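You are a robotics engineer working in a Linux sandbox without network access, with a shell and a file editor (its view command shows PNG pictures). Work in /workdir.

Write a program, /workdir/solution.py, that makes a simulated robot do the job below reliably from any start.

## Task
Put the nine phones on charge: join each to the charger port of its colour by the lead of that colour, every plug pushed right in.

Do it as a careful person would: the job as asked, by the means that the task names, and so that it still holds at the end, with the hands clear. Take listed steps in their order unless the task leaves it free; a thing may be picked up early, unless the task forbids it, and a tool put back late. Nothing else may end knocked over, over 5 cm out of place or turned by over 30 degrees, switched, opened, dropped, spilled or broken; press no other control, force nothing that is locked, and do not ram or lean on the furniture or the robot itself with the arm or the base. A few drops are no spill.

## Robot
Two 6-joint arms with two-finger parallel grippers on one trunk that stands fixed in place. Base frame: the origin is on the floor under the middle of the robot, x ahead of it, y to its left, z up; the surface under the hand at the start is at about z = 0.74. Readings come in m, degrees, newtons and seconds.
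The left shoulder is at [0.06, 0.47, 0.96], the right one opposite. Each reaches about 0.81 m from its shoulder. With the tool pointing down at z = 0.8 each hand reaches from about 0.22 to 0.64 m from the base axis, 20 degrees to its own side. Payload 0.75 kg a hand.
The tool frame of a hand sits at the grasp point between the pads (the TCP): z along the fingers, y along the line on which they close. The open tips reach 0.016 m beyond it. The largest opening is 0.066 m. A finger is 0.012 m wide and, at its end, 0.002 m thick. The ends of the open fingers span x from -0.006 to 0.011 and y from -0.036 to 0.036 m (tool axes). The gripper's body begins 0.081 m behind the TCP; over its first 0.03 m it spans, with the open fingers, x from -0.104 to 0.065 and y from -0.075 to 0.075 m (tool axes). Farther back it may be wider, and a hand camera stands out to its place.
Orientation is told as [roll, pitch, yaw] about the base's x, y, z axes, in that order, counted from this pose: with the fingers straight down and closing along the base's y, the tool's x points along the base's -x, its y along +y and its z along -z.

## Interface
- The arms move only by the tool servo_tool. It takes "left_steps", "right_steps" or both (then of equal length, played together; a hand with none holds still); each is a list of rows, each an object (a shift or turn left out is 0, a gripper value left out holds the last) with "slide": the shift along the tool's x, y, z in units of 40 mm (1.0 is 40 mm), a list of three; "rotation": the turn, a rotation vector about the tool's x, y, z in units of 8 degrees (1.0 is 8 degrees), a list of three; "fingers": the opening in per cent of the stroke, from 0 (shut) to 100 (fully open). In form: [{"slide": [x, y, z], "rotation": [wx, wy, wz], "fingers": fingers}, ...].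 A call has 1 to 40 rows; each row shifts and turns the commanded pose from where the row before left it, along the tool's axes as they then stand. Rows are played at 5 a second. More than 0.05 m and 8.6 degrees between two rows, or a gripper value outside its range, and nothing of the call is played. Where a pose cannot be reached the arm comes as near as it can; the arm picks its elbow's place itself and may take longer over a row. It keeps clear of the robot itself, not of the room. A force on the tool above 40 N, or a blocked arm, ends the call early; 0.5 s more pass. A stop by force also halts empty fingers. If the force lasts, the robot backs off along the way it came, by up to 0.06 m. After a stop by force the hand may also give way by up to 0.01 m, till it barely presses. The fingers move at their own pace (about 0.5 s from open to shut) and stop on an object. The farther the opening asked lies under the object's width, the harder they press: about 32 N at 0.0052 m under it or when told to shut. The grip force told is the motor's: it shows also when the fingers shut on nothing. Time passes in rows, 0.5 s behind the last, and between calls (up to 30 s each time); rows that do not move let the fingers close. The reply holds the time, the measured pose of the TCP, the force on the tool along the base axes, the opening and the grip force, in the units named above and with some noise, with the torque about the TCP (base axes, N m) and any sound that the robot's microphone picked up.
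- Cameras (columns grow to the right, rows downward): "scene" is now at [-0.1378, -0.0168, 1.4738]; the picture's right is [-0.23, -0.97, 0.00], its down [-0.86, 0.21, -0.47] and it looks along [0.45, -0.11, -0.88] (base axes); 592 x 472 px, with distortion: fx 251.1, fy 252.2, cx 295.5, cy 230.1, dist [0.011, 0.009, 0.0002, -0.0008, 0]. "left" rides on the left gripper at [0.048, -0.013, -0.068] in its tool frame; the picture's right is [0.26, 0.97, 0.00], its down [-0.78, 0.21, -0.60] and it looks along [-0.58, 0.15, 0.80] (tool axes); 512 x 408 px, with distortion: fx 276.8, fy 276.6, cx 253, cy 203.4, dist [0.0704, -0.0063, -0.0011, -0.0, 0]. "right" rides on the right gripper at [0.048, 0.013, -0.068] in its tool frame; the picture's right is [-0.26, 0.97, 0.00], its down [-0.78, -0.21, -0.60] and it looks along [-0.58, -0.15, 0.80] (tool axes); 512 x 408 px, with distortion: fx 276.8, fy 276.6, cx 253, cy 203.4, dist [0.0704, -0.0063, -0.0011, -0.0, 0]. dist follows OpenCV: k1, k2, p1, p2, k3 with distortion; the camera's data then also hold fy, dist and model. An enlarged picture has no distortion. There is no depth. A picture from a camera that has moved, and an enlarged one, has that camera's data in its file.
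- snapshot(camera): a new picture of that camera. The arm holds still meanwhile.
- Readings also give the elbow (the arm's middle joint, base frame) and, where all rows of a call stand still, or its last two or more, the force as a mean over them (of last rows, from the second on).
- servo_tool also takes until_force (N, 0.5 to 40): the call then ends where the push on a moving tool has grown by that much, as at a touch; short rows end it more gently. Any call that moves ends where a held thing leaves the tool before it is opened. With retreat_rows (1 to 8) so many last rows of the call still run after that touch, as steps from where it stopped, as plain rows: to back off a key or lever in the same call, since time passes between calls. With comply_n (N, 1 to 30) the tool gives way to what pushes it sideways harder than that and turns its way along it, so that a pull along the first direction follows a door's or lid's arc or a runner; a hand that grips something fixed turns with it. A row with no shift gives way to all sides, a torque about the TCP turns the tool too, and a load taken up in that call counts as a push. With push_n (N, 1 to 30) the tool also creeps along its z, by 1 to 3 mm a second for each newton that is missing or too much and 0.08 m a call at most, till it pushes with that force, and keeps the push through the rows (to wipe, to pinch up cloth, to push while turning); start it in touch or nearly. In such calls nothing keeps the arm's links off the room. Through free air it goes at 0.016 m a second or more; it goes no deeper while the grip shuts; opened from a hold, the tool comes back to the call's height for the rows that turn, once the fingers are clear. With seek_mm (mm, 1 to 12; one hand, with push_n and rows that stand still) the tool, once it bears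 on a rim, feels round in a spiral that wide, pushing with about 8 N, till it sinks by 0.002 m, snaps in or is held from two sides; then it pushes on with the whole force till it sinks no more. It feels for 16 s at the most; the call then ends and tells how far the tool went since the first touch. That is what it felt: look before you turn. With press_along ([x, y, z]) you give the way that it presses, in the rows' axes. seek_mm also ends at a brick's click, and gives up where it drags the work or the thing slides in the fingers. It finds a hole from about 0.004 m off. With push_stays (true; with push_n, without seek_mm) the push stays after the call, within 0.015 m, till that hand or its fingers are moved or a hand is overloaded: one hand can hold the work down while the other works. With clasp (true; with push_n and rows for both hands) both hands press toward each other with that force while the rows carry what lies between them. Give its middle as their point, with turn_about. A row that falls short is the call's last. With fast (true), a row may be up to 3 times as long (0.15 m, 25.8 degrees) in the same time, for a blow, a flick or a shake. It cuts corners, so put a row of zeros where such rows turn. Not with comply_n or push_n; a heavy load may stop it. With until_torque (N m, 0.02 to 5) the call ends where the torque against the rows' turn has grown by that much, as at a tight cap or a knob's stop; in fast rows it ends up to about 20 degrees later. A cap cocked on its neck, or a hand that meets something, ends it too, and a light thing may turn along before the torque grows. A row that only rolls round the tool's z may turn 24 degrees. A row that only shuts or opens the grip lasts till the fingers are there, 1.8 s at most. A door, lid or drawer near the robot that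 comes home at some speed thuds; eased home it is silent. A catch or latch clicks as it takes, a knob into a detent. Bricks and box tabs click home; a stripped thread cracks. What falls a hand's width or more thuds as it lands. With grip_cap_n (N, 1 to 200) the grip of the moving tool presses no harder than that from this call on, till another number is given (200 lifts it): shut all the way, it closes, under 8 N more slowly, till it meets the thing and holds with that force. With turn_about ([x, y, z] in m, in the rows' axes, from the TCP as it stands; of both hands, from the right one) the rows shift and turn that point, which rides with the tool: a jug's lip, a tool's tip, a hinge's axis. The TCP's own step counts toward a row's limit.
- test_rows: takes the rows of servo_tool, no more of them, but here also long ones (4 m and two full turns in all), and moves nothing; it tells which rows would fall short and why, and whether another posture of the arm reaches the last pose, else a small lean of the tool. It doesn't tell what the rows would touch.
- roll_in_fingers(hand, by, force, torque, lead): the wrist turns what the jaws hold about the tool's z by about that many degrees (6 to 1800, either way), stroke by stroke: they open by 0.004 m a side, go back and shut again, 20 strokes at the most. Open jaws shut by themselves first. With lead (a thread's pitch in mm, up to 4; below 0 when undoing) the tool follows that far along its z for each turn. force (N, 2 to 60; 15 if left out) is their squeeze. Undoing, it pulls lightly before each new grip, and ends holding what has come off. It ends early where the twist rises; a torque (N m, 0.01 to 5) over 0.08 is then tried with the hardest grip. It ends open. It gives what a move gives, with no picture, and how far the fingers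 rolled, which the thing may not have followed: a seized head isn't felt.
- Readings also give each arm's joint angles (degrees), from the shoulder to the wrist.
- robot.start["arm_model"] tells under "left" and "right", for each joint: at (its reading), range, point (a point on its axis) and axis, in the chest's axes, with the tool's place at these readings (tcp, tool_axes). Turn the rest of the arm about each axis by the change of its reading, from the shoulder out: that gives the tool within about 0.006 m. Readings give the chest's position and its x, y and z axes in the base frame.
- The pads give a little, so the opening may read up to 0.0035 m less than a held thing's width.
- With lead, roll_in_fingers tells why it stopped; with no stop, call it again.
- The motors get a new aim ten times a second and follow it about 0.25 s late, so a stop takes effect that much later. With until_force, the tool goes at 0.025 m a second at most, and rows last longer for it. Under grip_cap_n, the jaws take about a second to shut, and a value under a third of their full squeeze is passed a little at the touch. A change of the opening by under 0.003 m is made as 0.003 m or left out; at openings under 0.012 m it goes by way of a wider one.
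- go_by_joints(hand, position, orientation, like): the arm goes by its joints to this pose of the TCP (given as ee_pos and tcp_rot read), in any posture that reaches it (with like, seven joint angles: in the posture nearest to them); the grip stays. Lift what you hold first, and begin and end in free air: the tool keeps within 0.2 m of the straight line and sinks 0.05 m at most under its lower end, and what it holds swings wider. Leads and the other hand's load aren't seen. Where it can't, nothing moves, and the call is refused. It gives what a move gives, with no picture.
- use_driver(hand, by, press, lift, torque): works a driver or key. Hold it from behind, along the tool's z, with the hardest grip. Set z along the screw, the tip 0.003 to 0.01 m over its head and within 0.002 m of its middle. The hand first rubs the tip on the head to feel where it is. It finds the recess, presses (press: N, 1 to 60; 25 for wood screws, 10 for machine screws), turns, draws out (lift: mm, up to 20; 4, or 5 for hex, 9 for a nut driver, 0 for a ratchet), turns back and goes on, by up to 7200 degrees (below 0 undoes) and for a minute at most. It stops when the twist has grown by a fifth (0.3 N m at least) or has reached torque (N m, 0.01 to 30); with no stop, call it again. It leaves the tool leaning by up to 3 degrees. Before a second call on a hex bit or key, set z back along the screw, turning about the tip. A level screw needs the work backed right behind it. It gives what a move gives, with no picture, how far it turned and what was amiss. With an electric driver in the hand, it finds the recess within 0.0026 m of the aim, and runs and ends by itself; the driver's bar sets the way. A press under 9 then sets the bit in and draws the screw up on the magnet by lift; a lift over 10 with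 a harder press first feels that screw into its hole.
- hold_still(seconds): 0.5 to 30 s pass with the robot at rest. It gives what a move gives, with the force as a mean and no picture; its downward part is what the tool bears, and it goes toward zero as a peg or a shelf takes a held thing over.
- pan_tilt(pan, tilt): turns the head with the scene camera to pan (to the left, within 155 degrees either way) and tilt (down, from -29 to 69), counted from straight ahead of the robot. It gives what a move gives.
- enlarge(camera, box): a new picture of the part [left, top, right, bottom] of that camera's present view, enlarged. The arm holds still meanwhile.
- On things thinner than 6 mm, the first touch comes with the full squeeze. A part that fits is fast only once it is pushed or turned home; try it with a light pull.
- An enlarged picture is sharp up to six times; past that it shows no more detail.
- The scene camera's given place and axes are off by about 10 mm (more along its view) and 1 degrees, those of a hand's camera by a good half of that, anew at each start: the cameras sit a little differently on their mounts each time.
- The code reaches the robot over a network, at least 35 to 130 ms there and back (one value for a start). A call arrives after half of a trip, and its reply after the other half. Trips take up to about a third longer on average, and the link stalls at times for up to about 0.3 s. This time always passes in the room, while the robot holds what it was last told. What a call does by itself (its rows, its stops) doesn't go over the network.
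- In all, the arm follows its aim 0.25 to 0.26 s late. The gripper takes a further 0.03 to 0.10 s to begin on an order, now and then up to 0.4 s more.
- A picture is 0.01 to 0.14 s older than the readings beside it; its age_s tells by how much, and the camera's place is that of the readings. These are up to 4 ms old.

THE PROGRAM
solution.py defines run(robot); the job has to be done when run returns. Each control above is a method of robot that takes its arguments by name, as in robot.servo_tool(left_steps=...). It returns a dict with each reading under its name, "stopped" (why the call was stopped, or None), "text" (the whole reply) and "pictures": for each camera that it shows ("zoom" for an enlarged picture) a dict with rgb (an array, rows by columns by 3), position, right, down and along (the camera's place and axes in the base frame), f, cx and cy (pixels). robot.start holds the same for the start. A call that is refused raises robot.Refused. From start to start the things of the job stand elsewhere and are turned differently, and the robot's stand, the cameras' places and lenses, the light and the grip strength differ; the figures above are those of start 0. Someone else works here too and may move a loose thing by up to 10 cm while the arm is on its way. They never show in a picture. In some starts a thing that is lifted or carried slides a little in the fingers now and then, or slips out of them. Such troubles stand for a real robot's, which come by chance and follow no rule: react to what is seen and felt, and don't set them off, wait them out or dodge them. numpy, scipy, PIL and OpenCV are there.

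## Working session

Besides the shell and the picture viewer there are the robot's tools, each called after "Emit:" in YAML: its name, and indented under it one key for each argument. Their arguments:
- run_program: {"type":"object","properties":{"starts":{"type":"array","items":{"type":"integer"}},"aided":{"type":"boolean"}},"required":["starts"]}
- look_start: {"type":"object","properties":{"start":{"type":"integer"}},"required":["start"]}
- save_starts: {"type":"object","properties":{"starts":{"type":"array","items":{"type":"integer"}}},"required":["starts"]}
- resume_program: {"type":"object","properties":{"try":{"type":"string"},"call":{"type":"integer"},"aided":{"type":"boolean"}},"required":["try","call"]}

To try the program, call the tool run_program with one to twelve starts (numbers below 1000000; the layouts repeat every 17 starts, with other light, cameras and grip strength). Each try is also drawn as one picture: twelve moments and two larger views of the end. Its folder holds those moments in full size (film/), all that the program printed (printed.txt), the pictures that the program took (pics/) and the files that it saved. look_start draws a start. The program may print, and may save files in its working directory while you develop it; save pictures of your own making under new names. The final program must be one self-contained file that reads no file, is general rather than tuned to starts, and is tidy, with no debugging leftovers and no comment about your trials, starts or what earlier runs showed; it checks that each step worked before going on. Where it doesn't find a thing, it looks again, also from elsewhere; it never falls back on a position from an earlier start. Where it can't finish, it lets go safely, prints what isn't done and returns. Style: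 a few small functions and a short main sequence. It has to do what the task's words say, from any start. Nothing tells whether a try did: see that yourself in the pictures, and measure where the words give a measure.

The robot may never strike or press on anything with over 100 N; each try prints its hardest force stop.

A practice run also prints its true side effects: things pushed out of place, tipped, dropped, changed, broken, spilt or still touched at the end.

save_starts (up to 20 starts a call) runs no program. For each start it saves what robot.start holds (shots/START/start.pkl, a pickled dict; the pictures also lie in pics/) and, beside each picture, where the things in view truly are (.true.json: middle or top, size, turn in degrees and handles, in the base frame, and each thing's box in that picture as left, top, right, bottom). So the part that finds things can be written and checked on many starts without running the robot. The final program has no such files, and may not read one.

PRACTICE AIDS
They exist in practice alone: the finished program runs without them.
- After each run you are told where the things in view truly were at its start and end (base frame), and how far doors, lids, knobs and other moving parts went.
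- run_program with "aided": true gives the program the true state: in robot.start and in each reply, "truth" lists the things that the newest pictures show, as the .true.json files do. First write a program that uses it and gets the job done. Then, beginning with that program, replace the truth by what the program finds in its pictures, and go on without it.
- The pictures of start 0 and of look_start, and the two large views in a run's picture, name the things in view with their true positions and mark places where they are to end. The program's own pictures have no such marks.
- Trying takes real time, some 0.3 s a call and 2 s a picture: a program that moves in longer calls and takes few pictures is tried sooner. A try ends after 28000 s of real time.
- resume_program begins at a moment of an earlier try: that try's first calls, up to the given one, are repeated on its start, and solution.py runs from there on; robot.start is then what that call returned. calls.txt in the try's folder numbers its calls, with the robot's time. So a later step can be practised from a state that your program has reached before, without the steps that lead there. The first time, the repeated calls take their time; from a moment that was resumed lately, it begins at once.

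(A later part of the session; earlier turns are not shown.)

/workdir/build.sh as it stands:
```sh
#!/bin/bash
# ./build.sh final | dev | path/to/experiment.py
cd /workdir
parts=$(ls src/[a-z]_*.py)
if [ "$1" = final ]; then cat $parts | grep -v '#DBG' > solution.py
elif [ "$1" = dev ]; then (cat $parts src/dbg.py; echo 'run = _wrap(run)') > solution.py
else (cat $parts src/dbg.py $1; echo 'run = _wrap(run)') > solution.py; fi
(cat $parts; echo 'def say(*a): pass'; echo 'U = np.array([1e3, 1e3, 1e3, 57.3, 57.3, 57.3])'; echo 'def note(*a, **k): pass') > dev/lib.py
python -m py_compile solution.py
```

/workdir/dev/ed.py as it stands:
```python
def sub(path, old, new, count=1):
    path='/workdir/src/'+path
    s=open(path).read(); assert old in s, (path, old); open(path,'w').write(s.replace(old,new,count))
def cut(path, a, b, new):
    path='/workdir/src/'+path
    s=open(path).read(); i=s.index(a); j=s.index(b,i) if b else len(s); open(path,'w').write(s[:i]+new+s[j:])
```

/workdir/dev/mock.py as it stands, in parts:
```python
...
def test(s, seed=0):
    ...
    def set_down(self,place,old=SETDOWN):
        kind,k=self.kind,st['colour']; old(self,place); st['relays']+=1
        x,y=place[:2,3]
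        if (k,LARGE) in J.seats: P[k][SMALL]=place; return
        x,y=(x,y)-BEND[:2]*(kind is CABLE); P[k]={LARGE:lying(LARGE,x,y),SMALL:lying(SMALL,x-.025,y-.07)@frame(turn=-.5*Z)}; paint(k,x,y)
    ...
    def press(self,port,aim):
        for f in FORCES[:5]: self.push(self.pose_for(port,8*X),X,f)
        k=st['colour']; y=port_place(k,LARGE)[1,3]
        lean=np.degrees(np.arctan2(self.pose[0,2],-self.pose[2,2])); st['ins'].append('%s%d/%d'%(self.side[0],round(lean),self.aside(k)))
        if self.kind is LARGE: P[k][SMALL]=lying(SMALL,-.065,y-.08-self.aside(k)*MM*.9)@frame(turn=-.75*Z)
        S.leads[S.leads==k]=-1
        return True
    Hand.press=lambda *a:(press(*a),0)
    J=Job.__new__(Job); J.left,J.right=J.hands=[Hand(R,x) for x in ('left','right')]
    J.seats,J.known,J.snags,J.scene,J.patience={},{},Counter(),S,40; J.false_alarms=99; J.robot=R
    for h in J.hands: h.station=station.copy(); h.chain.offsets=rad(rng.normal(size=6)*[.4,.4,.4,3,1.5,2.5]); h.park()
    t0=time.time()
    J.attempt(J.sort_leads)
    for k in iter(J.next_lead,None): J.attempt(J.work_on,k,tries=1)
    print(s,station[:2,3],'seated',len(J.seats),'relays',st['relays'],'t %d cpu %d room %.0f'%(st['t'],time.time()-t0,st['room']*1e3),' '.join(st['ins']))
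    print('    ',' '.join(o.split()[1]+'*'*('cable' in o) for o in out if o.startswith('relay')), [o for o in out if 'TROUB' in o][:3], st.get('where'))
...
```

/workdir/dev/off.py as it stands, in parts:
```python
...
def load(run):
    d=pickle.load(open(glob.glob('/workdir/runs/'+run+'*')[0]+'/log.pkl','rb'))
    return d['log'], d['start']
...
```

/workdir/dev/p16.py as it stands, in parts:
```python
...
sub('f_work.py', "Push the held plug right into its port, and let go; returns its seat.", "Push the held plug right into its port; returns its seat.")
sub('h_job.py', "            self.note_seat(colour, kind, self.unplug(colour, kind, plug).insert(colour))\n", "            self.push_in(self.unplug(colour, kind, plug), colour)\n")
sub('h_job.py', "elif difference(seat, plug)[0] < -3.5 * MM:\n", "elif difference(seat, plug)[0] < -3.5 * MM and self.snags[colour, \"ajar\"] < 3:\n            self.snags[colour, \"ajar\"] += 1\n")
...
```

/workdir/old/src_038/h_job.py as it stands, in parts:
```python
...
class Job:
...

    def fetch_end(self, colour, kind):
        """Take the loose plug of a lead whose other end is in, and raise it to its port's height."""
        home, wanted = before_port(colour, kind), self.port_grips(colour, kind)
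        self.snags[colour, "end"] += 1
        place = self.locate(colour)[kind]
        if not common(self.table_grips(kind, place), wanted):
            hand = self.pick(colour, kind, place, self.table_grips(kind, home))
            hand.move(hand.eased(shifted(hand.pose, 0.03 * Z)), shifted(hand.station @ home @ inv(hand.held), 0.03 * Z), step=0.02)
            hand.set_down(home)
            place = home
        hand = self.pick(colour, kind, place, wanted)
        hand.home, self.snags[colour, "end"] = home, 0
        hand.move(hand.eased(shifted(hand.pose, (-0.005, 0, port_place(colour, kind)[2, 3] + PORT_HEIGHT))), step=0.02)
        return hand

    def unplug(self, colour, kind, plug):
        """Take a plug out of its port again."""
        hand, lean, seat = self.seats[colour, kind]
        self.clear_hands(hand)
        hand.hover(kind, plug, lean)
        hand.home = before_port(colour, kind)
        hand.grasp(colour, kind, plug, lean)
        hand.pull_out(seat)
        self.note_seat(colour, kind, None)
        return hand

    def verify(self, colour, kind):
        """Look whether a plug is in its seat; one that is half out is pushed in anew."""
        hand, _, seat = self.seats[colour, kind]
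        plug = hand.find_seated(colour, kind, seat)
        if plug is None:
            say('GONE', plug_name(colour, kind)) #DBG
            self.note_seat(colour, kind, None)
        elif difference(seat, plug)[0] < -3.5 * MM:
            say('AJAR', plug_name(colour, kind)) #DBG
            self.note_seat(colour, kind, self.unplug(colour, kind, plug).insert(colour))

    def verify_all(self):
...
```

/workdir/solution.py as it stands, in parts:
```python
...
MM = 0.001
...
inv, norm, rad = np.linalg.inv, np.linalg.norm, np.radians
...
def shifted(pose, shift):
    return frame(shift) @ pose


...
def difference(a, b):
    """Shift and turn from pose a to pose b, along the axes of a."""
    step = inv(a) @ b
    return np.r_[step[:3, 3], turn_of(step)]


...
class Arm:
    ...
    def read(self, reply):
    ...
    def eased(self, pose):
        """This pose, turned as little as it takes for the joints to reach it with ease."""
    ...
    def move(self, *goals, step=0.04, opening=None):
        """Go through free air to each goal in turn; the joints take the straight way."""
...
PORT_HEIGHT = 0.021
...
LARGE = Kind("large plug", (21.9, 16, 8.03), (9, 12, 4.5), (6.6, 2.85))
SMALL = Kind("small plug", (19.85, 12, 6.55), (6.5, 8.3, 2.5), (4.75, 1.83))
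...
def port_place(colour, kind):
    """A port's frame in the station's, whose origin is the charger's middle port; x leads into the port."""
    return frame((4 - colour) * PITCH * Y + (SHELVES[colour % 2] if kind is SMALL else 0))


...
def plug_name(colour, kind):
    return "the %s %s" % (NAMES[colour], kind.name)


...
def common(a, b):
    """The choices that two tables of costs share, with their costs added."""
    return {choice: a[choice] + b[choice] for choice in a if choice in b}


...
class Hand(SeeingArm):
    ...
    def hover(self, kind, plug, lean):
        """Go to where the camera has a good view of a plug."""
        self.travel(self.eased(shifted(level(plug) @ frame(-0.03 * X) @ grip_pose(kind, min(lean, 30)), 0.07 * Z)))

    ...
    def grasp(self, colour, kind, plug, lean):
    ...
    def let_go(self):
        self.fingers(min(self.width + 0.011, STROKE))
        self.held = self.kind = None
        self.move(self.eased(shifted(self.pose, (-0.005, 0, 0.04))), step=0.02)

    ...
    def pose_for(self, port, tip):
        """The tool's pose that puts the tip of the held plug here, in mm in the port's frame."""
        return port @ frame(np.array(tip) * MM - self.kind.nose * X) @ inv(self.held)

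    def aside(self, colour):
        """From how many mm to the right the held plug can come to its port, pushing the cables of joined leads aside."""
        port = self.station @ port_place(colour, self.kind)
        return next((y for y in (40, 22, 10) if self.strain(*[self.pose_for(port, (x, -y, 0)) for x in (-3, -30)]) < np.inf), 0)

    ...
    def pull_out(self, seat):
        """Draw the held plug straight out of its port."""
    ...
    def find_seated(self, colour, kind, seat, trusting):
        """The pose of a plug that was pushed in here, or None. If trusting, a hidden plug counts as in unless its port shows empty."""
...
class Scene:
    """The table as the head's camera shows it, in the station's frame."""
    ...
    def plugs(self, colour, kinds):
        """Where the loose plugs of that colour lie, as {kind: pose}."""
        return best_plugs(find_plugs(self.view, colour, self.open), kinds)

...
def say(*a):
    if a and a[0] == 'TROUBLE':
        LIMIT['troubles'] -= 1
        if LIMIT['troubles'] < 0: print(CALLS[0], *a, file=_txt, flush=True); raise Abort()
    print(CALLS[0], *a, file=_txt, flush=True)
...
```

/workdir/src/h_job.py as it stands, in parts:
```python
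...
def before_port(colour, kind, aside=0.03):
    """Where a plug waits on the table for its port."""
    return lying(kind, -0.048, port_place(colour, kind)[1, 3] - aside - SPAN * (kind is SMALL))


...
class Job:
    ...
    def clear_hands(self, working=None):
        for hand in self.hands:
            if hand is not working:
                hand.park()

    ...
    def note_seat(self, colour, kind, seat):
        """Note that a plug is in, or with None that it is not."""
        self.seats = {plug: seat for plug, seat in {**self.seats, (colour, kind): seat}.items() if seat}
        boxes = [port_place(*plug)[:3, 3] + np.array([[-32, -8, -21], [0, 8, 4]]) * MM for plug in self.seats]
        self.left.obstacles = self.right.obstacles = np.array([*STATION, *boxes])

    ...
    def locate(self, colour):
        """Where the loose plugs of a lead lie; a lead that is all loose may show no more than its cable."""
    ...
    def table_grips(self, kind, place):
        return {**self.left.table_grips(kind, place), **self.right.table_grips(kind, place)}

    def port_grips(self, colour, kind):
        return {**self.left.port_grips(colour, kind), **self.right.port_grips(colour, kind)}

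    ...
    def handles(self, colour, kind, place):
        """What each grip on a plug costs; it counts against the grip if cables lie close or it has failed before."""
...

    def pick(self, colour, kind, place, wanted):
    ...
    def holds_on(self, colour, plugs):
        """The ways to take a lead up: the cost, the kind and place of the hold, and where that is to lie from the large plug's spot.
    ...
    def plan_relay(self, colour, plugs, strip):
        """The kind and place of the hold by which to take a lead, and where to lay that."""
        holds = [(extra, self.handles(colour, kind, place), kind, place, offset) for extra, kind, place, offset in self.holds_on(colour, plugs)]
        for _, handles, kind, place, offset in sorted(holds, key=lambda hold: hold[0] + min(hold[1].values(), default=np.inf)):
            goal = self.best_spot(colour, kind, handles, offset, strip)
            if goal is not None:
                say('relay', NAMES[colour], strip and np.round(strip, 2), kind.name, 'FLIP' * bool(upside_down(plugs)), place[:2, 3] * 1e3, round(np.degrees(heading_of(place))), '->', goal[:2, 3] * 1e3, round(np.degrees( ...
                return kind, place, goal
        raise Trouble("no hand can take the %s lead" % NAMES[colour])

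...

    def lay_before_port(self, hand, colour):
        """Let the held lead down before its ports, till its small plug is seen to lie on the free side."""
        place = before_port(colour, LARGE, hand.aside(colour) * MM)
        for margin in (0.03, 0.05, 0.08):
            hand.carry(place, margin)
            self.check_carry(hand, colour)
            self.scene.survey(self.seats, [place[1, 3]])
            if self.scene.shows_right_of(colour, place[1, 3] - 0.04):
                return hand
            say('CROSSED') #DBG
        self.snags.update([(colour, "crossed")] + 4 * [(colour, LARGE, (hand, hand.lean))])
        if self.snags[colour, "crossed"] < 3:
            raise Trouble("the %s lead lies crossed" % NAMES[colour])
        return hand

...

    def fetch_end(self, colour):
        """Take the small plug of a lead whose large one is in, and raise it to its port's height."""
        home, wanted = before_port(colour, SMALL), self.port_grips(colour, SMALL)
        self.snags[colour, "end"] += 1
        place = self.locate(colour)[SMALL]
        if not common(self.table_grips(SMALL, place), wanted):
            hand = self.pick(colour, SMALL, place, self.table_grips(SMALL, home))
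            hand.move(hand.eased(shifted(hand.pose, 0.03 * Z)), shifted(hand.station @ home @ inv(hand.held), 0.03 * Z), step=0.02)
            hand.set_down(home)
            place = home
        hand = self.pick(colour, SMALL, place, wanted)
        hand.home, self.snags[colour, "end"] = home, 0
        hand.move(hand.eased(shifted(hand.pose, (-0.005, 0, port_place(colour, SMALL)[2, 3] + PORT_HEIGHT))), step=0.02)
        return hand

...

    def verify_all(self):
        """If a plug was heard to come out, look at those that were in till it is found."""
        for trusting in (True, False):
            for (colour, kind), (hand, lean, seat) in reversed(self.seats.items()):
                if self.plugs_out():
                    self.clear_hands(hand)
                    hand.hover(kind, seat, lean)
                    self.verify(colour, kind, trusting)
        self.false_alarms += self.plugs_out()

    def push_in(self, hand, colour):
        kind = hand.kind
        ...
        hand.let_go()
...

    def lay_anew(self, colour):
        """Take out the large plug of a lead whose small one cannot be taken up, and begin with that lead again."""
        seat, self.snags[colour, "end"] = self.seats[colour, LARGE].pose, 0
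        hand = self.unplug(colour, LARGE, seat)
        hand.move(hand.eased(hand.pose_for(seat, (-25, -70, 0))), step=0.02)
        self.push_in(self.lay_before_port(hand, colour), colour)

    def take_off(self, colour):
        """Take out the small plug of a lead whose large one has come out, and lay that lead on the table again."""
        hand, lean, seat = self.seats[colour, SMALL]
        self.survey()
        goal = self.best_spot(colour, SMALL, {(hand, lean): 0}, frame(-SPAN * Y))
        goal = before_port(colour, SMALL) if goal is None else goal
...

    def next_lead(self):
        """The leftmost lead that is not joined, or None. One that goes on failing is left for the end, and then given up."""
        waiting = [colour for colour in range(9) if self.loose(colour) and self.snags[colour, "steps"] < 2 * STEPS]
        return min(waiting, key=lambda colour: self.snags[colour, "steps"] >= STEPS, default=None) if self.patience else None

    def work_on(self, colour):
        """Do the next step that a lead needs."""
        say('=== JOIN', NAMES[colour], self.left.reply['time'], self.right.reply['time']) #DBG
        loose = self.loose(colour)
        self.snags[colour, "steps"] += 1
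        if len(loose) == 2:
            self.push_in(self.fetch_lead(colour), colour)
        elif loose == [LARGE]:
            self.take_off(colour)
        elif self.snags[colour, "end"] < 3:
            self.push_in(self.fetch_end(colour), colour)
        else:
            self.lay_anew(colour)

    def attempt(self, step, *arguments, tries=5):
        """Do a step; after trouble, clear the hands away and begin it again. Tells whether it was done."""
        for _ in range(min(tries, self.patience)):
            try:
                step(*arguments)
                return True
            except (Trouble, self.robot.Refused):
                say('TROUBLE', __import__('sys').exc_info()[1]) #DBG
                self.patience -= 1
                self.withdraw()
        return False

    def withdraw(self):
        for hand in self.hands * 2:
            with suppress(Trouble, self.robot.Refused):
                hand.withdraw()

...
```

```bash
cd /workdir/dev; cat > p17.py <<'EOF'
from ed import *
cut('h_job.py', "    def fetch_end(", "    def verify_all(", '''    def fetch_end(self, colour, kind):
        """Take the loose plug of a lead whose other end is in, and raise it to its port's height."""
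        home, wanted = before_port(colour, kind), self.port_grips(colour, kind)
        self.snags[colour, "end"] += 1
        place = self.locate(colour)[kind]
        if not common(self.table_grips(kind, place), wanted):
            hand = self.pick(colour, kind, place, self.table_grips(kind, home))
            hand.move(hand.eased(shifted(hand.pose, 0.03 * Z)), shifted(hand.station @ home @ inv(hand.held), 0.03 * Z), step=0.02)
            hand.set_down(home)
            place = home
        hand = self.pick(colour, kind, place, wanted)
        hand.home, self.snags[colour, "end"] = home, 0
        hand.move(hand.eased(shifted(hand.pose, (-0.005, 0, port_place(colour, kind)[2, 3] + PORT_HEIGHT))), step=0.02)
        return hand

    def regrip(self, colour, kind, plug):
        """Take hold of a plug that is in its port."""
        hand, lean, _ = self.seats[colour, kind]
        self.clear_hands(hand)
        hand.hover(kind, plug, lean)
        hand.home = before_port(colour, kind)
        hand.grasp(colour, kind, plug, lean)
        return hand

    def verify(self, colour, kind, trusting=True):
        """Look whether a plug is in its seat; one that is half out is pushed again."""
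        hand, _, seat = self.seats[colour, kind]
        plug = hand.find_seated(colour, kind, seat, trusting)
        if plug is None:
            say('GONE', plug_name(colour, kind), trusting) #DBG
            self.note_seat(colour, kind, None)
        elif difference(seat, plug)[0] < -3.5 * MM:
            say('AJAR', plug_name(colour, kind)) #DBG
            self.regrip(colour, kind, plug).press(seat, (0, 0))
            hand.let_go()

''')
cut('h_job.py', "    def lay_anew(", "    def next_lead(", '''    def lay_anew(self, colour):
        """Take out the large plug of a lead whose small one cannot be taken up, and lay that lead again, farther back.

        A small plug is never pulled: its phone would come along."""
        seat, self.snags[colour, "end"] = self.seats[colour, LARGE].pose, 0
        hand = self.regrip(colour, LARGE, seat)
        hand.pull_out(seat)
        self.note_seat(colour, LARGE, None)
        hand.move(hand.eased(hand.pose_for(seat, (-25, -70, 0))), step=0.02)
        self.push_in(self.lay_before_port(hand, colour, 0.025), colour)

''')
cut('h_job.py', "        elif loose == [LARGE]:", "    def attempt(", '''        elif loose == [SMALL] and self.snags[colour, "end"] >= 3:
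            self.lay_anew(colour)
        else:
            self.push_in(self.fetch_end(colour, *loose), colour)

''')
sub('h_job.py', "def lay_before_port(self, hand, colour):", "def lay_before_port(self, hand, colour, back=0.0):")
sub('h_job.py', "place = before_port(colour, LARGE, hand.aside(colour) * MM)", "place = shifted(before_port(colour, LARGE, hand.aside(colour) * MM), -back * X)")
EOF
python p17.py
cd ..; ./build.sh final; wc solution.py; sed -n '/^class Job/,$p' solution.py | sed -n '1,45p'; python -m pyflakes solution.py; awk 'length>140' solution.py | wc -l; cd dev; python mock.py 4 | cut -c1-200
```

```text
 1633 10145 82427 solution.py
class Job:
    def __init__(self, robot):
        self.left, self.right = self.hands = [Hand(robot, side) for side in ("left", "right")]
        self.seats, self.known = {}, {}   # the plugs that are in, and the grips worked out for spots on the table
        self.snags = Counter()            # how often each thing was tried in vain
        self.patience = 50                # how many more troubles are borne
        self.false_alarms = 0             # plugs heard to come out, though all were seen to be in
        self.robot, self.scene = robot, Scene(robot)

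    @property
    def middle(self):
        """The strip before the charger that both hands reach."""
        return -0.11 - self.right.station[1, 3], 0.05 - self.right.station[1, 3]

    def find_station(self):
        for hand in self.hands:
            hand.park()
            hand.anchor(hand.goal)
        self.scene.find_station()

    def calibrate(self, hand):
        self.clear_hands()
        hand.find_fingers(self.scene.station)
        hand.calibrate(self.scene.station)

    def clear_hands(self, working=None):
        for hand in self.hands:
            if hand is not working:
                hand.park()

    def survey(self):
        self.clear_hands()
        self.scene.survey(self.seats)

    def loose(self, colour):
        return [kind for kind in (LARGE, SMALL) if (colour, kind) not in self.seats]

    def note_seat(self, colour, kind, seat):
        """Note that a plug is in, or with None that it is not."""
        self.seats = {plug: seat for plug, seat in {**self.seats, (colour, kind): seat}.items() if seat}
        boxes = [port_place(*plug)[:3, 3] + np.array([[-32, -8, -21], [0, 8, 4]]) * MM for plug in self.seats]
        self.left.obstacles = self.right.obstacles = np.array([*STATION, *boxes])

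    def plugs_out(self):
        """By the sounds, how many of the plugs noted as in have come out again."""
1
4 [0.48 0.03] seated 18 relays 8 t 833 cpu 24 room 0 l10/40 l25/40 l30/40 l25/40 l10/40 l30/40 l30/40 l30/40 r30/40 l30/40 r10/40 r35/40 r30/40 r30/40 r30/40 r30/40 r30/40 r30/40
     pink white orange orange teal teal blue green [] {('push', 'press', 'left', 'large plug', 10, 'st'): [-13.0, 175.0, 11.0, np.float64(1.0)], ('let_go', 'push_in', 'left', 'large plug', 10, 'st'): 
python3.13: No module named pyflakes
```

```bash
cd /workdir/dev; cat > p18.py <<'EOF'
from ed import *
sub('h_job.py', """            except (Trouble, self.robot.Refused):
                say('TROUBLE', __import__('sys').exc_info()[1]) #DBG
""", """            except self.troubles as trouble:
                say('TROUBLE', trouble) #DBG
                print("Trouble: %s." % trouble)
""")
sub('h_job.py', "with suppress(Trouble, self.robot.Refused):", "with suppress(*self.troubles):")
sub('h_job.py', "        self.robot, self.scene = robot, Scene(robot)\n", """        self.troubles = Trouble, robot.Refused, ValueError, cv2.error   # the last two come of pictures with nothing to fit
        self.scene = Scene(robot)
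""")
sub('h_job.py', """        holds = [(extra, self.handles(colour, kind, place), kind, place, offset) for extra, kind, place, offset in self.holds_on(colour, plugs)]
""", """        holds = [(extra, self.handles(colour, kind, place), kind, place, offset)
                 for extra, kind, place, offset in self.holds_on(colour, plugs)]
""")
EOF
python p18.py; sed -i 's/J.robot=R/J.troubles=(Trouble,)/' mock.py; cd ..; ./build.sh final
cat > dev/unused.py <<'EOF'
import ast,collections,builtins
t=ast.parse(open('/workdir/solution.py').read())
use=collections.Counter()
for n in ast.walk(t):
    if isinstance(n,ast.Name) and isinstance(n.ctx,ast.Load): use[n.id]+=1
    if isinstance(n,ast.Attribute) and isinstance(n.ctx,ast.Load): use[n.attr]+=1
for n in ast.walk(t):
    if isinstance(n,(ast.FunctionDef,ast.ClassDef)) and not use[n.name] and n.name not in('__init__','run'): print('unused def',n.name)
    if isinstance(n,ast.Attribute) and isinstance(n.ctx,ast.Store) and not use[n.attr]: print('unused attr',n.attr)
    if isinstance(n,ast.Name) and isinstance(n.ctx,ast.Store) and not use[n.id] and n.id!='_': print('unused name',n.id)
    if isinstance(n,ast.FunctionDef):
        loads={m.id for m in ast.walk(n) if isinstance(m,ast.Name) and isinstance(m.ctx,ast.Load)}
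        for m in ast.walk(n):
            if isinstance(m,ast.Name) and isinstance(m.ctx,ast.Store) and m.id not in loads and m.id!='_': print('unused local',n.name,m.id)
        for a in n.args.args:
            if a.arg not in loads and a.arg!='self': print('unused arg',n.name,a.arg)
        if n.end_lineno-n.lineno>22: print('long',n.name,n.end_lineno-n.lineno)
defined={n.id for n in ast.walk(t) if isinstance(n,ast.Name) and isinstance(n.ctx,ast.Store)}|{n.name for n in ast.walk(t) if isinstance(n,(ast.FunctionDef,ast.ClassDef,ast.ExceptHandler))}|{a.arg for n in ast.walk(t) if isinstance(n,ast.arguments) for a in n.args+[n.vararg]*bool(n.vararg)}|{a.asname or a.name for n in ast.walk(t) if isinstance(n,(ast.Import,ast.ImportFrom)) for a in n.names}|set(dir(builtins))
print('undefined',{n.id for n in ast.walk(t) if isinstance(n,ast.Name)}-defined)
EOF
python dev/unused.py; grep -n 'self.robot' src/h_job.py; grep -nE 'say\(|note\(|DBG|open\(' solution.py; sed -n '/^# -* the job/,$p' solution.py | sed -n '1,12p;205,330p'
```

```text
long fit_outline 23
long fit_plug 25
undefined {'tries'}
# ---------------------------------------------------------------- the job

# The work goes from left to right, each lead's large plug first: its small one then lies flat, on the free side.
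FRONT = 0.27   # half the width of the strip before the charger, which the joined leads need
STEPS = 16     # after so many steps on one lead, the others come first
# Where a lead's large plug may be laid down: before the charger, or on either side of the station.
SPOTS = [(x * MM, y * MM) for x in range(-90, 241, 30) for y in range(-480, 541, 15) if x < -40 or not -285 < y < 330]


def before_port(colour, kind, aside=0.03):
    """Where a plug waits on the table for its port."""
    return lying(kind, -0.048, port_place(colour, kind)[1, 3] - aside - SPAN * (kind is SMALL))
        """While the middle is free, pass to the right hand the leads whose ports only it can reach."""
        self.survey()
        for colour in range(9):
            if not self.in_reach(colour, self.scene.plugs(colour, self.loose(colour))):
                self.clear(self.middle, colour)
                self.park_lead(colour, self.middle)

    def lay_before_port(self, hand, colour, back=0.0):
        """Let the held lead down before its ports, till its small plug is seen to lie on the free side."""
        place = shifted(before_port(colour, LARGE, hand.aside(colour) * MM), -back * X)
        for margin in (0.03, 0.05, 0.08):
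            hand.carry(place, margin)
            self.check_carry(hand, colour)
            self.scene.survey(self.seats, [place[1, 3]])
            if self.scene.shows_right_of(colour, place[1, 3] - 0.04):
                return hand
        self.snags.update([(colour, "crossed")] + 4 * [(colour, LARGE, (hand, hand.lean))])
        if self.snags[colour, "crossed"] < 3:
            raise Trouble("the %s lead lies crossed" % NAMES[colour])
        return hand

    def fetch_lead(self, colour):
        """Take a loose lead by its large plug and bring it before its ports."""
        y, wanted = port_place(colour, LARGE)[1, 3], self.port_grips(colour, LARGE)
        self.clear((min(y - 0.145, self.middle[0]), y + 0.02), colour)
        for bearable in (6, 6, 7, 10, 20):
            plugs = self.locate(colour)
            handles = self.handles(colour, LARGE, plugs[LARGE]) if LARGE in plugs and not upside_down(plugs) else {}
            if min(common(handles, wanted).values(), default=np.inf) < bearable:
                return self.lay_before_port(self.pick(colour, LARGE, plugs[LARGE], wanted), colour)
            self.relay(colour, plugs)
        raise Trouble("the %s lead cannot be brought to its port" % NAMES[colour])

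    def fetch_end(self, colour, kind):
        """Take the loose plug of a lead whose other end is in, and raise it to its port's height."""
        home, wanted = before_port(colour, kind), self.port_grips(colour, kind)
        self.snags[colour, "end"] += 1
        place = self.locate(colour)[kind]
        if not common(self.table_grips(kind, place), wanted):
            hand = self.pick(colour, kind, place, self.table_grips(kind, home))
            hand.move(hand.eased(shifted(hand.pose, 0.03 * Z)), shifted(hand.station @ home @ inv(hand.held), 0.03 * Z), step=0.02)
            hand.set_down(home)
            place = home
        hand = self.pick(colour, kind, place, wanted)
        hand.home, self.snags[colour, "end"] = home, 0
        hand.move(hand.eased(shifted(hand.pose, (-0.005, 0, port_place(colour, kind)[2, 3] + PORT_HEIGHT))), step=0.02)
        return hand

    def regrip(self, colour, kind, plug):
        """Take hold of a plug that is in its port."""
        hand, lean, _ = self.seats[colour, kind]
        self.clear_hands(hand)
        hand.hover(kind, plug, lean)
        hand.home = before_port(colour, kind)
        hand.grasp(colour, kind, plug, lean)
        return hand

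    def verify(self, colour, kind, trusting=True):
        """Look whether a plug is in its seat; one that is half out is pushed again."""
        hand, _, seat = self.seats[colour, kind]
        plug = hand.find_seated(colour, kind, seat, trusting)
        if plug is None:
            self.note_seat(colour, kind, None)
        elif difference(seat, plug)[0] < -3.5 * MM:
            self.regrip(colour, kind, plug).press(seat, (0, 0))
            hand.let_go()

    def verify_all(self):
        """If a plug was heard to come out, look at those that were in till it is found."""
        for trusting in (True, False):
            for (colour, kind), (hand, lean, seat) in reversed(self.seats.items()):
                if self.plugs_out():
                    self.clear_hands(hand)
                    hand.hover(kind, seat, lean)
                    self.verify(colour, kind, trusting)
        self.false_alarms += self.plugs_out()

    def push_in(self, hand, colour):
        kind = hand.kind
        self.note_seat(colour, kind, hand.insert(colour))
        hand.let_go()
        self.verify(colour, kind)

    def lay_anew(self, colour):
        """Take out the large plug of a lead whose small one cannot be taken up, and lay that lead again, farther back.

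        A small plug is never pulled: its phone would come along."""
        seat, self.snags[colour, "end"] = self.seats[colour, LARGE].pose, 0
        hand = self.regrip(colour, LARGE, seat)
        hand.pull_out(seat)
        self.note_seat(colour, LARGE, None)
        hand.move(hand.eased(hand.pose_for(seat, (-25, -70, 0))), step=0.02)
        self.push_in(self.lay_before_port(hand, colour, 0.025), colour)

    def next_lead(self):
        """The leftmost lead that is not joined, or None. One that goes on failing is left for the end, and then given up."""
        waiting = [colour for colour in range(9) if self.loose(colour) and self.snags[colour, "steps"] < 2 * STEPS]
        return min(waiting, key=lambda colour: self.snags[colour, "steps"] >= STEPS, default=None) if self.patience else None

    def work_on(self, colour):
        """Do the next step that a lead needs."""
        loose = self.loose(colour)
        self.snags[colour, "steps"] += 1
        if len(loose) == 2:
            self.push_in(self.fetch_lead(colour), colour)
        elif loose == [SMALL] and self.snags[colour, "end"] >= 3:
            self.lay_anew(colour)
        else:
            self.push_in(self.fetch_end(colour, *loose), colour)

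    def attempt(self, step, *arguments, tries=5):
        """Do a step; after trouble, clear the hands away and begin it again. Tells whether it was done."""
        for _ in range(min(tries, self.patience)):
            try:
                step(*arguments)
                return True
            except self.troubles as trouble:
                print("Trouble: %s." % trouble)
                self.patience -= 1
                self.withdraw()
        return False

    def withdraw(self):
        for hand in self.hands * 2:
            with suppress(*self.troubles):
                hand.withdraw()
```

```bash
cd /workdir; cp -r src old/src_040; cp solution.py old/solution_040.py
```

```text
(no output)
```

Emit:
run_program:
  starts: [200,201,202,203]

```text
start 200: the program ran to its end; ended at 1080 s after 995 calls; force stops 0; side effects: none; picture: runs/040_start200/film.png
truly, at the start (base frame, m): red charging lead middle [0.252, 0.208, 0.742]; red large plug middle [0.334, 0.212, 0.744], turned -102.0 degrees; red small plug middle [0.322, 0.171, 0.743], turned -102.0 degrees; blue charging lead middle [0.465, -0.363, 0.742]; blue large plug middle [0.53, -0.313, 0.744], turned -67.0 degrees; blue small plug middle [0.543, -0.35, 0.743], turned -65.0 degrees; yellow charging lead middle [0.331, 0.355, 0.742]; yellow large plug middle [0.386, 0.415, 0.744], turned -57.0 degrees; yellow small plug middle [0.407, 0.379, 0.743], turned -57.0 degrees; green charging lead middle [0.601, -0.375, 0.742]; green large plug middle [0.682, -0.364, 0.744], turned -97.0 degrees; green small plug middle [0.674, -0.405, 0.743], turned -97.0 degrees; pink charging lead middle [0.263, -0.265, 0.742]; pink large plug middle [0.331, -0.219, 0.744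], turned -71.0 degrees; pink small plug middle [0.343, -0.259, 0.743], turned -71.0 degrees; orange charging lead middle [0.519, 0.244, 0.742]
truly, at the end (base frame, m): red charging lead middle [0.421, 0.132, 0.773]; red large plug middle [0.469, 0.152, 0.762], turned -90.0 degrees; red small plug middle [0.51, 0.152, 0.797], turned -90.0 degrees; blue charging lead middle [0.457, 0.096, 0.799]; blue large plug middle [0.469, 0.109, 0.762], turned -90.0 degrees; yellow charging lead middle [0.421, 0.046, 0.769]; yellow large plug middle [0.469, 0.066, 0.762], turned -90.0 degrees; yellow small plug middle [0.51, 0.066, 0.797], turned -90.0 degrees; green charging lead middle [0.455, 0.009, 0.792]; green large plug middle [0.47, 0.023, 0.762], turned -90.0 degrees; pink charging lead middle [0.421, -0.041, 0.773]; pink large plug middle [0.47, -0.02, 0.762], turned -90.0 degrees; orange charging lead middle [0.452, -0.077, 0.789]; orange large plug middle [0.47, -0.063, 0.762], turned -90.0 degrees; orange small plug middle [0.55, -0.064, 0.835], turned -90.0 degrees; teal charging lead middle [0.466, -0.148, 0.777]

start 201: the program ran to its end; ended at 1149 s after 1030 calls; force stops 0; side effects: none; picture: runs/040_start201/film.png
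truly, at the start (base frame, m): red charging lead middle [0.292, 0.269, 0.742]; red large plug middle [0.372, 0.252, 0.744], turned -117.0 degrees; red small plug middle [0.351, 0.215, 0.743], turned -117.0 degrees; blue charging lead middle [0.556, -0.231, 0.742]; blue large plug middle [0.636, -0.254, 0.744], turned -125.0 degrees; blue small plug middle [0.61, -0.287, 0.743], turned -125.0 degrees; yellow charging lead middle [0.369, 0.456, 0.743]; yellow large plug middle [0.45, 0.454, 0.744], turned -106.0 degrees; yellow small plug middle [0.437, 0.414, 0.743], turned -107.0 degrees; green charging lead middle [0.42, -0.436, 0.742]; green large plug middle [0.489, -0.391, 0.744], turned -72.0 degrees; green small plug middle [0.5, -0.431, 0.743], turned -72.0 degrees; pink charging lead middle [0.319, -0.203, 0.742]; pink large plug middle [0.401, -0.206, 0.744], turned -107.0 degrees; pink small plug middle [0.387, -0.245, 0.743], turned -107.0 degrees; orange charging lead middle [0.505, 0.358, 0.742]
truly, at the end (base frame, m): red charging lead middle [0.425, 0.182, 0.762]; red large plug middle [0.47, 0.202, 0.762], turned -90.0 degrees; red small plug middle [0.51, 0.202, 0.797], turned -90.0 degrees; blue charging lead middle [0.461, 0.142, 0.794]; blue large plug middle [0.469, 0.159, 0.762], turned -90.0 degrees; yellow charging lead middle [0.421, 0.098, 0.768]; yellow large plug middle [0.47, 0.116, 0.762], turned -90.0 degrees; yellow small plug middle [0.51, 0.116, 0.797], turned -90.0 degrees; green charging lead middle [0.456, 0.06, 0.8]; green large plug middle [0.47, 0.073, 0.762], turned -90.0 degrees; green small plug middle [0.55, 0.073, 0.835], turned -90.0 degrees; pink charging lead middle [0.421, 0.009, 0.772]; pink large plug middle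 [0.47, 0.03, 0.762], turned -90.0 degrees; orange charging lead middle [0.455, -0.028, 0.786]; orange large plug middle [0.47, -0.013, 0.762], turned -90.0 degrees; orange small plug middle [0.55, -0.013, 0.835], turned -90.0 degrees

start 202: the program ran to its end; ended at 1158 s after 1119 calls; force stops 0; side effects: none; picture: runs/040_start202/film.png
truly, at the start (base frame, m): red charging lead middle [0.341, 0.247, 0.742]; red large plug middle [0.408, 0.294, 0.744], turned -70.0 degrees; red small plug middle [0.421, 0.253, 0.743], turned -70.0 degrees; blue charging lead middle [0.548, -0.261, 0.742]; blue large plug middle [0.63, -0.256, 0.744], turned -102.0 degrees; blue small plug middle [0.619, -0.297, 0.743], turned -102.0 degrees; yellow charging lead middle [0.265, 0.389, 0.742]; yellow large plug middle [0.345, 0.407, 0.744], turned -92.0 degrees; yellow small plug middle [0.341, 0.365, 0.744], turned -92.0 degrees; green charging lead middle [0.619, -0.329, 0.742]; green large plug middle [0.701, -0.33, 0.744], turned -106.0 degrees; green small plug middle [0.687, -0.37, 0.743], turned -106.0 degrees; pink charging lead middle [0.259, -0.176, 0.742]; pink large plug middle [0.339, -0.194, 0.744], turned -117.0 degrees; pink small plug middle [0.318, -0.23, 0.743], turned -117.0 degrees; orange charging lead middle [0.577, 0.306, 0.742]
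truly, at the end (base frame, m): red charging lead middle [0.421, 0.181, 0.772]; red large plug middle [0.469, 0.202, 0.762], turned -90.0 degrees; red small plug middle [0.51, 0.202, 0.797], turned -90.0 degrees; blue charging lead middle [0.455, 0.146, 0.795]; blue large plug middle [0.47, 0.159, 0.762], turned -90.0 degrees; blue small plug middle [0.55, 0.159, 0.835], turned -90.0 degrees; yellow charging lead middle [0.421, 0.096, 0.771]; yellow large plug middle [0.469, 0.116, 0.762], turned -90.0 degrees; yellow small plug middle [0.51, 0.116, 0.797], turned -90.0 degrees; green charging lead middle [0.455, 0.059, 0.793]; green large plug middle [0.47, 0.073, 0.762], turned -90.0 degrees; green small plug middle [0.55, 0.073, 0.835], turned -90.0 degrees; pink charging lead middle [0.422, 0.008, 0.771]; pink large plug middle [0.47, 0.03, 0.762], turned -90.0 degrees; pink small plug middle [0.51, 0.03, 0.797], turned -90.0 degrees; orange charging lead middle [0.455, -0.029, 0.79]

start 203: the program ran to its end; ended at 1163 s after 1061 calls; force stops 0; side effects: none; picture: runs/040_start203/film.png
truly, at the start (base frame, m): red charging lead middle [0.235, 0.187, 0.742]; red large plug middle [0.316, 0.187, 0.744], turned -105.0 degrees; red small plug middle [0.304, 0.147, 0.743], turned -105.0 degrees; blue charging lead middle [0.378, -0.44, 0.742]; blue large plug middle [0.455, -0.414, 0.744], turned -86.0 degrees; blue small plug middle [0.456, -0.456, 0.743], turned -86.0 degrees; yellow charging lead middle [0.268, 0.329, 0.742]; yellow large plug middle [0.347, 0.309, 0.744], turned -119.0 degrees; yellow small plug middle [0.325, 0.274, 0.743], turned -119.0 degrees; green charging lead middle [0.447, -0.511, 0.742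]; green large plug middle [0.519, -0.473, 0.744], turned -77.0 degrees; green small plug middle [0.526, -0.515, 0.743], turned -77.0 degrees; pink charging lead middle [0.315, -0.414, 0.743]; pink large plug middle [0.394, -0.388, 0.744], turned -85.0 degrees; pink small plug middle [0.391, -0.432, 0.744], turned -86.0 degrees; orange charging lead middle [0.58, 0.164, 0.742]
truly, at the end (base frame, m): red charging lead middle [0.371, 0.031, 0.773]; red large plug middle [0.419, 0.052, 0.762], turned -90.0 degrees; red small plug middle [0.46, 0.052, 0.797], turned -90.0 degrees; blue charging lead middle [0.405, -0.005, 0.793]; blue large plug middle [0.42, 0.009, 0.762], turned -90.0 degrees; yellow charging lead middle [0.373, -0.05, 0.761]; yellow large plug middle [0.42, -0.034, 0.762], turned -90.0 degrees; yellow small plug middle [0.46, -0.035, 0.797], turned -90.0 degrees; green charging lead middle [0.403, -0.091, 0.794]; green large plug middle [0.42, -0.077, 0.762], turned -90.0 degrees; pink charging lead middle [0.371, -0.141, 0.773]; orange charging lead middle [0.404, -0.178, 0.787]; orange large plug middle [0.419, -0.163, 0.762], turned -90.0 degrees; orange small plug middle [0.5, -0.163, 0.835], turned -90.0 degrees; teal charging lead middle [0.372, -0.226, 0.768]; teal large plug middle [0.42, -0.206, 0.762], turned -90.0 degrees
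```

```bash
cd /workdir; for d in runs/040_start*; do echo "== $d: $(cat $d/printed.txt | tr '\n' ' ')"; done; ls runs/040_start200 runs/040_start200/film; tail -12 runs/040_start200/calls.txt | cut -c1-200; python -c "
from PIL import Image; import glob
for f in sorted(glob.glob('/workdir/runs/040_start200/film/*')): 
    if f.endswith('png'): print(f, Image.open(f).size)" | tail -4
```

```text
== runs/040_start200: 
== runs/040_start201: 
== runs/040_start202: 
== runs/040_start203: 
runs/040_start200:
calls.txt
film
film.png
pics
printed.txt
solution.py

runs/040_start200/film:
00_0s.png
01_37s.png
02_85s.png
03_128s.png
04_192s.png
05_270s.png
06_374s.png
07_519s.png
08_712s.png
09_832s.png
10_972s.png
11_1080s.png
984 1067.4 s servo_tool
985 1068.2 s servo_tool
986 1069.1 s servo_tool
987 1070.1 s servo_tool
988 1071.1 s servo_tool
989 1072.1 s servo_tool
990 1073.1 s servo_tool
991 1073.9 s go_by_joints
992 1075.3 s servo_tool
993 1076.5 s servo_tool
994 1076.6 s enlarge
995 1079.6 s servo_tool
/workdir/runs/040_start200/film/08_712s.png (640, 400)
/workdir/runs/040_start200/film/09_832s.png (640, 400)
/workdir/runs/040_start200/film/10_972s.png (640, 400)
/workdir/runs/040_start200/film/11_1080s.png (640, 400)
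```

```bash
cd /workdir; ls runs/040_start200/pics | tail -24 | tr '\n' ' '; cat runs/040_start200/pics/$(ls runs/040_start200/pics | grep json | tail -1) | tr -d ' \n' | cut -c1-600
```

```text
970_zoom.json 970_zoom.png 971_zoom.json 971_zoom.png 972_zoom.json 972_zoom.png 974_zoom.json 974_zoom.png 975_zoom.json 975_zoom.png 977_zoom.json 977_zoom.png 988_zoom.json 988_zoom.png 990_zoom.json 990_zoom.png 992_zoom.json 992_zoom.png 994_zoom.json 994_zoom.png 996_zoom.json 996_zoom.png 998_zoom.json 998_zoom.png {"position":[0.3599,-0.1815,0.8107],"right":[0.2751,0.9452,0.1759],"down":[0.3575,-0.2704,0.8939],"along":[0.8925,-0.183,-0.4122],"f":1343.8,"cx":106.8,"cy":196.9,"age_s":0.028}
```

```bash
cd /workdir/dev; cat > endv.py <<'EOF'
"""endv.py RUN [starts]: last head picture of the station, last hand picture and last film frame of each try"""
import sys, glob, json, cv2, numpy as np, os
rows=[]
for d in sorted(glob.glob(f'/workdir/runs/{sys.argv[1]}_start*')):
    if sys.argv[2:] and d.split('start')[-1] not in sys.argv[2:]: continue
    js=sorted(glob.glob(d+'/pics/*_zoom.json'),key=lambda f:int(os.path.basename(f).split('_')[0]))
    info=[(f,json.load(open(f))) for f in js[-80:]]
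    head=[(f,j) for f,j in info if j['position'][2]>1.3][-2]
    f,j=head; im=cv2.imread(f[:-4]+'png')
    R=np.array([j['right'],j['down'],j['along']])
    hsv=cv2.cvtColor(im,cv2.COLOR_BGR2HSV)
    h,w=im.shape[:2]
    a=cv2.resize(im[int(h*.2):int(h*.78),int(w*.08):int(w*.92)],(840,460),interpolation=cv2.INTER_CUBIC)
    b=cv2.resize(cv2.imread(info[-1][0][:-4]+'png'),(340,230))
    fr=cv2.imread(sorted(glob.glob(d+'/film/*.png'))[-1]); c=cv2.resize(fr[100:270,190:450],(340,230),interpolation=cv2.INTER_CUBIC)
    row=np.hstack([a,np.vstack([b,c])]); cv2.putText(row,d.split('/')[-1],(5,22),0,.7,(0,255,255),2); rows.append(row)
if len(rows)%2: rows.append(rows[0]*0)
out=np.vstack([np.hstack(rows[i:i+2]) for i in range(0,len(rows),2)])
cv2.imwrite('/workdir/tmp/end.png',cv2.resize(out,None,fx=.85,fy=.85,interpolation=cv2.INTER_AREA))
EOF
python endv.py 040
```

```text
(no output)
```

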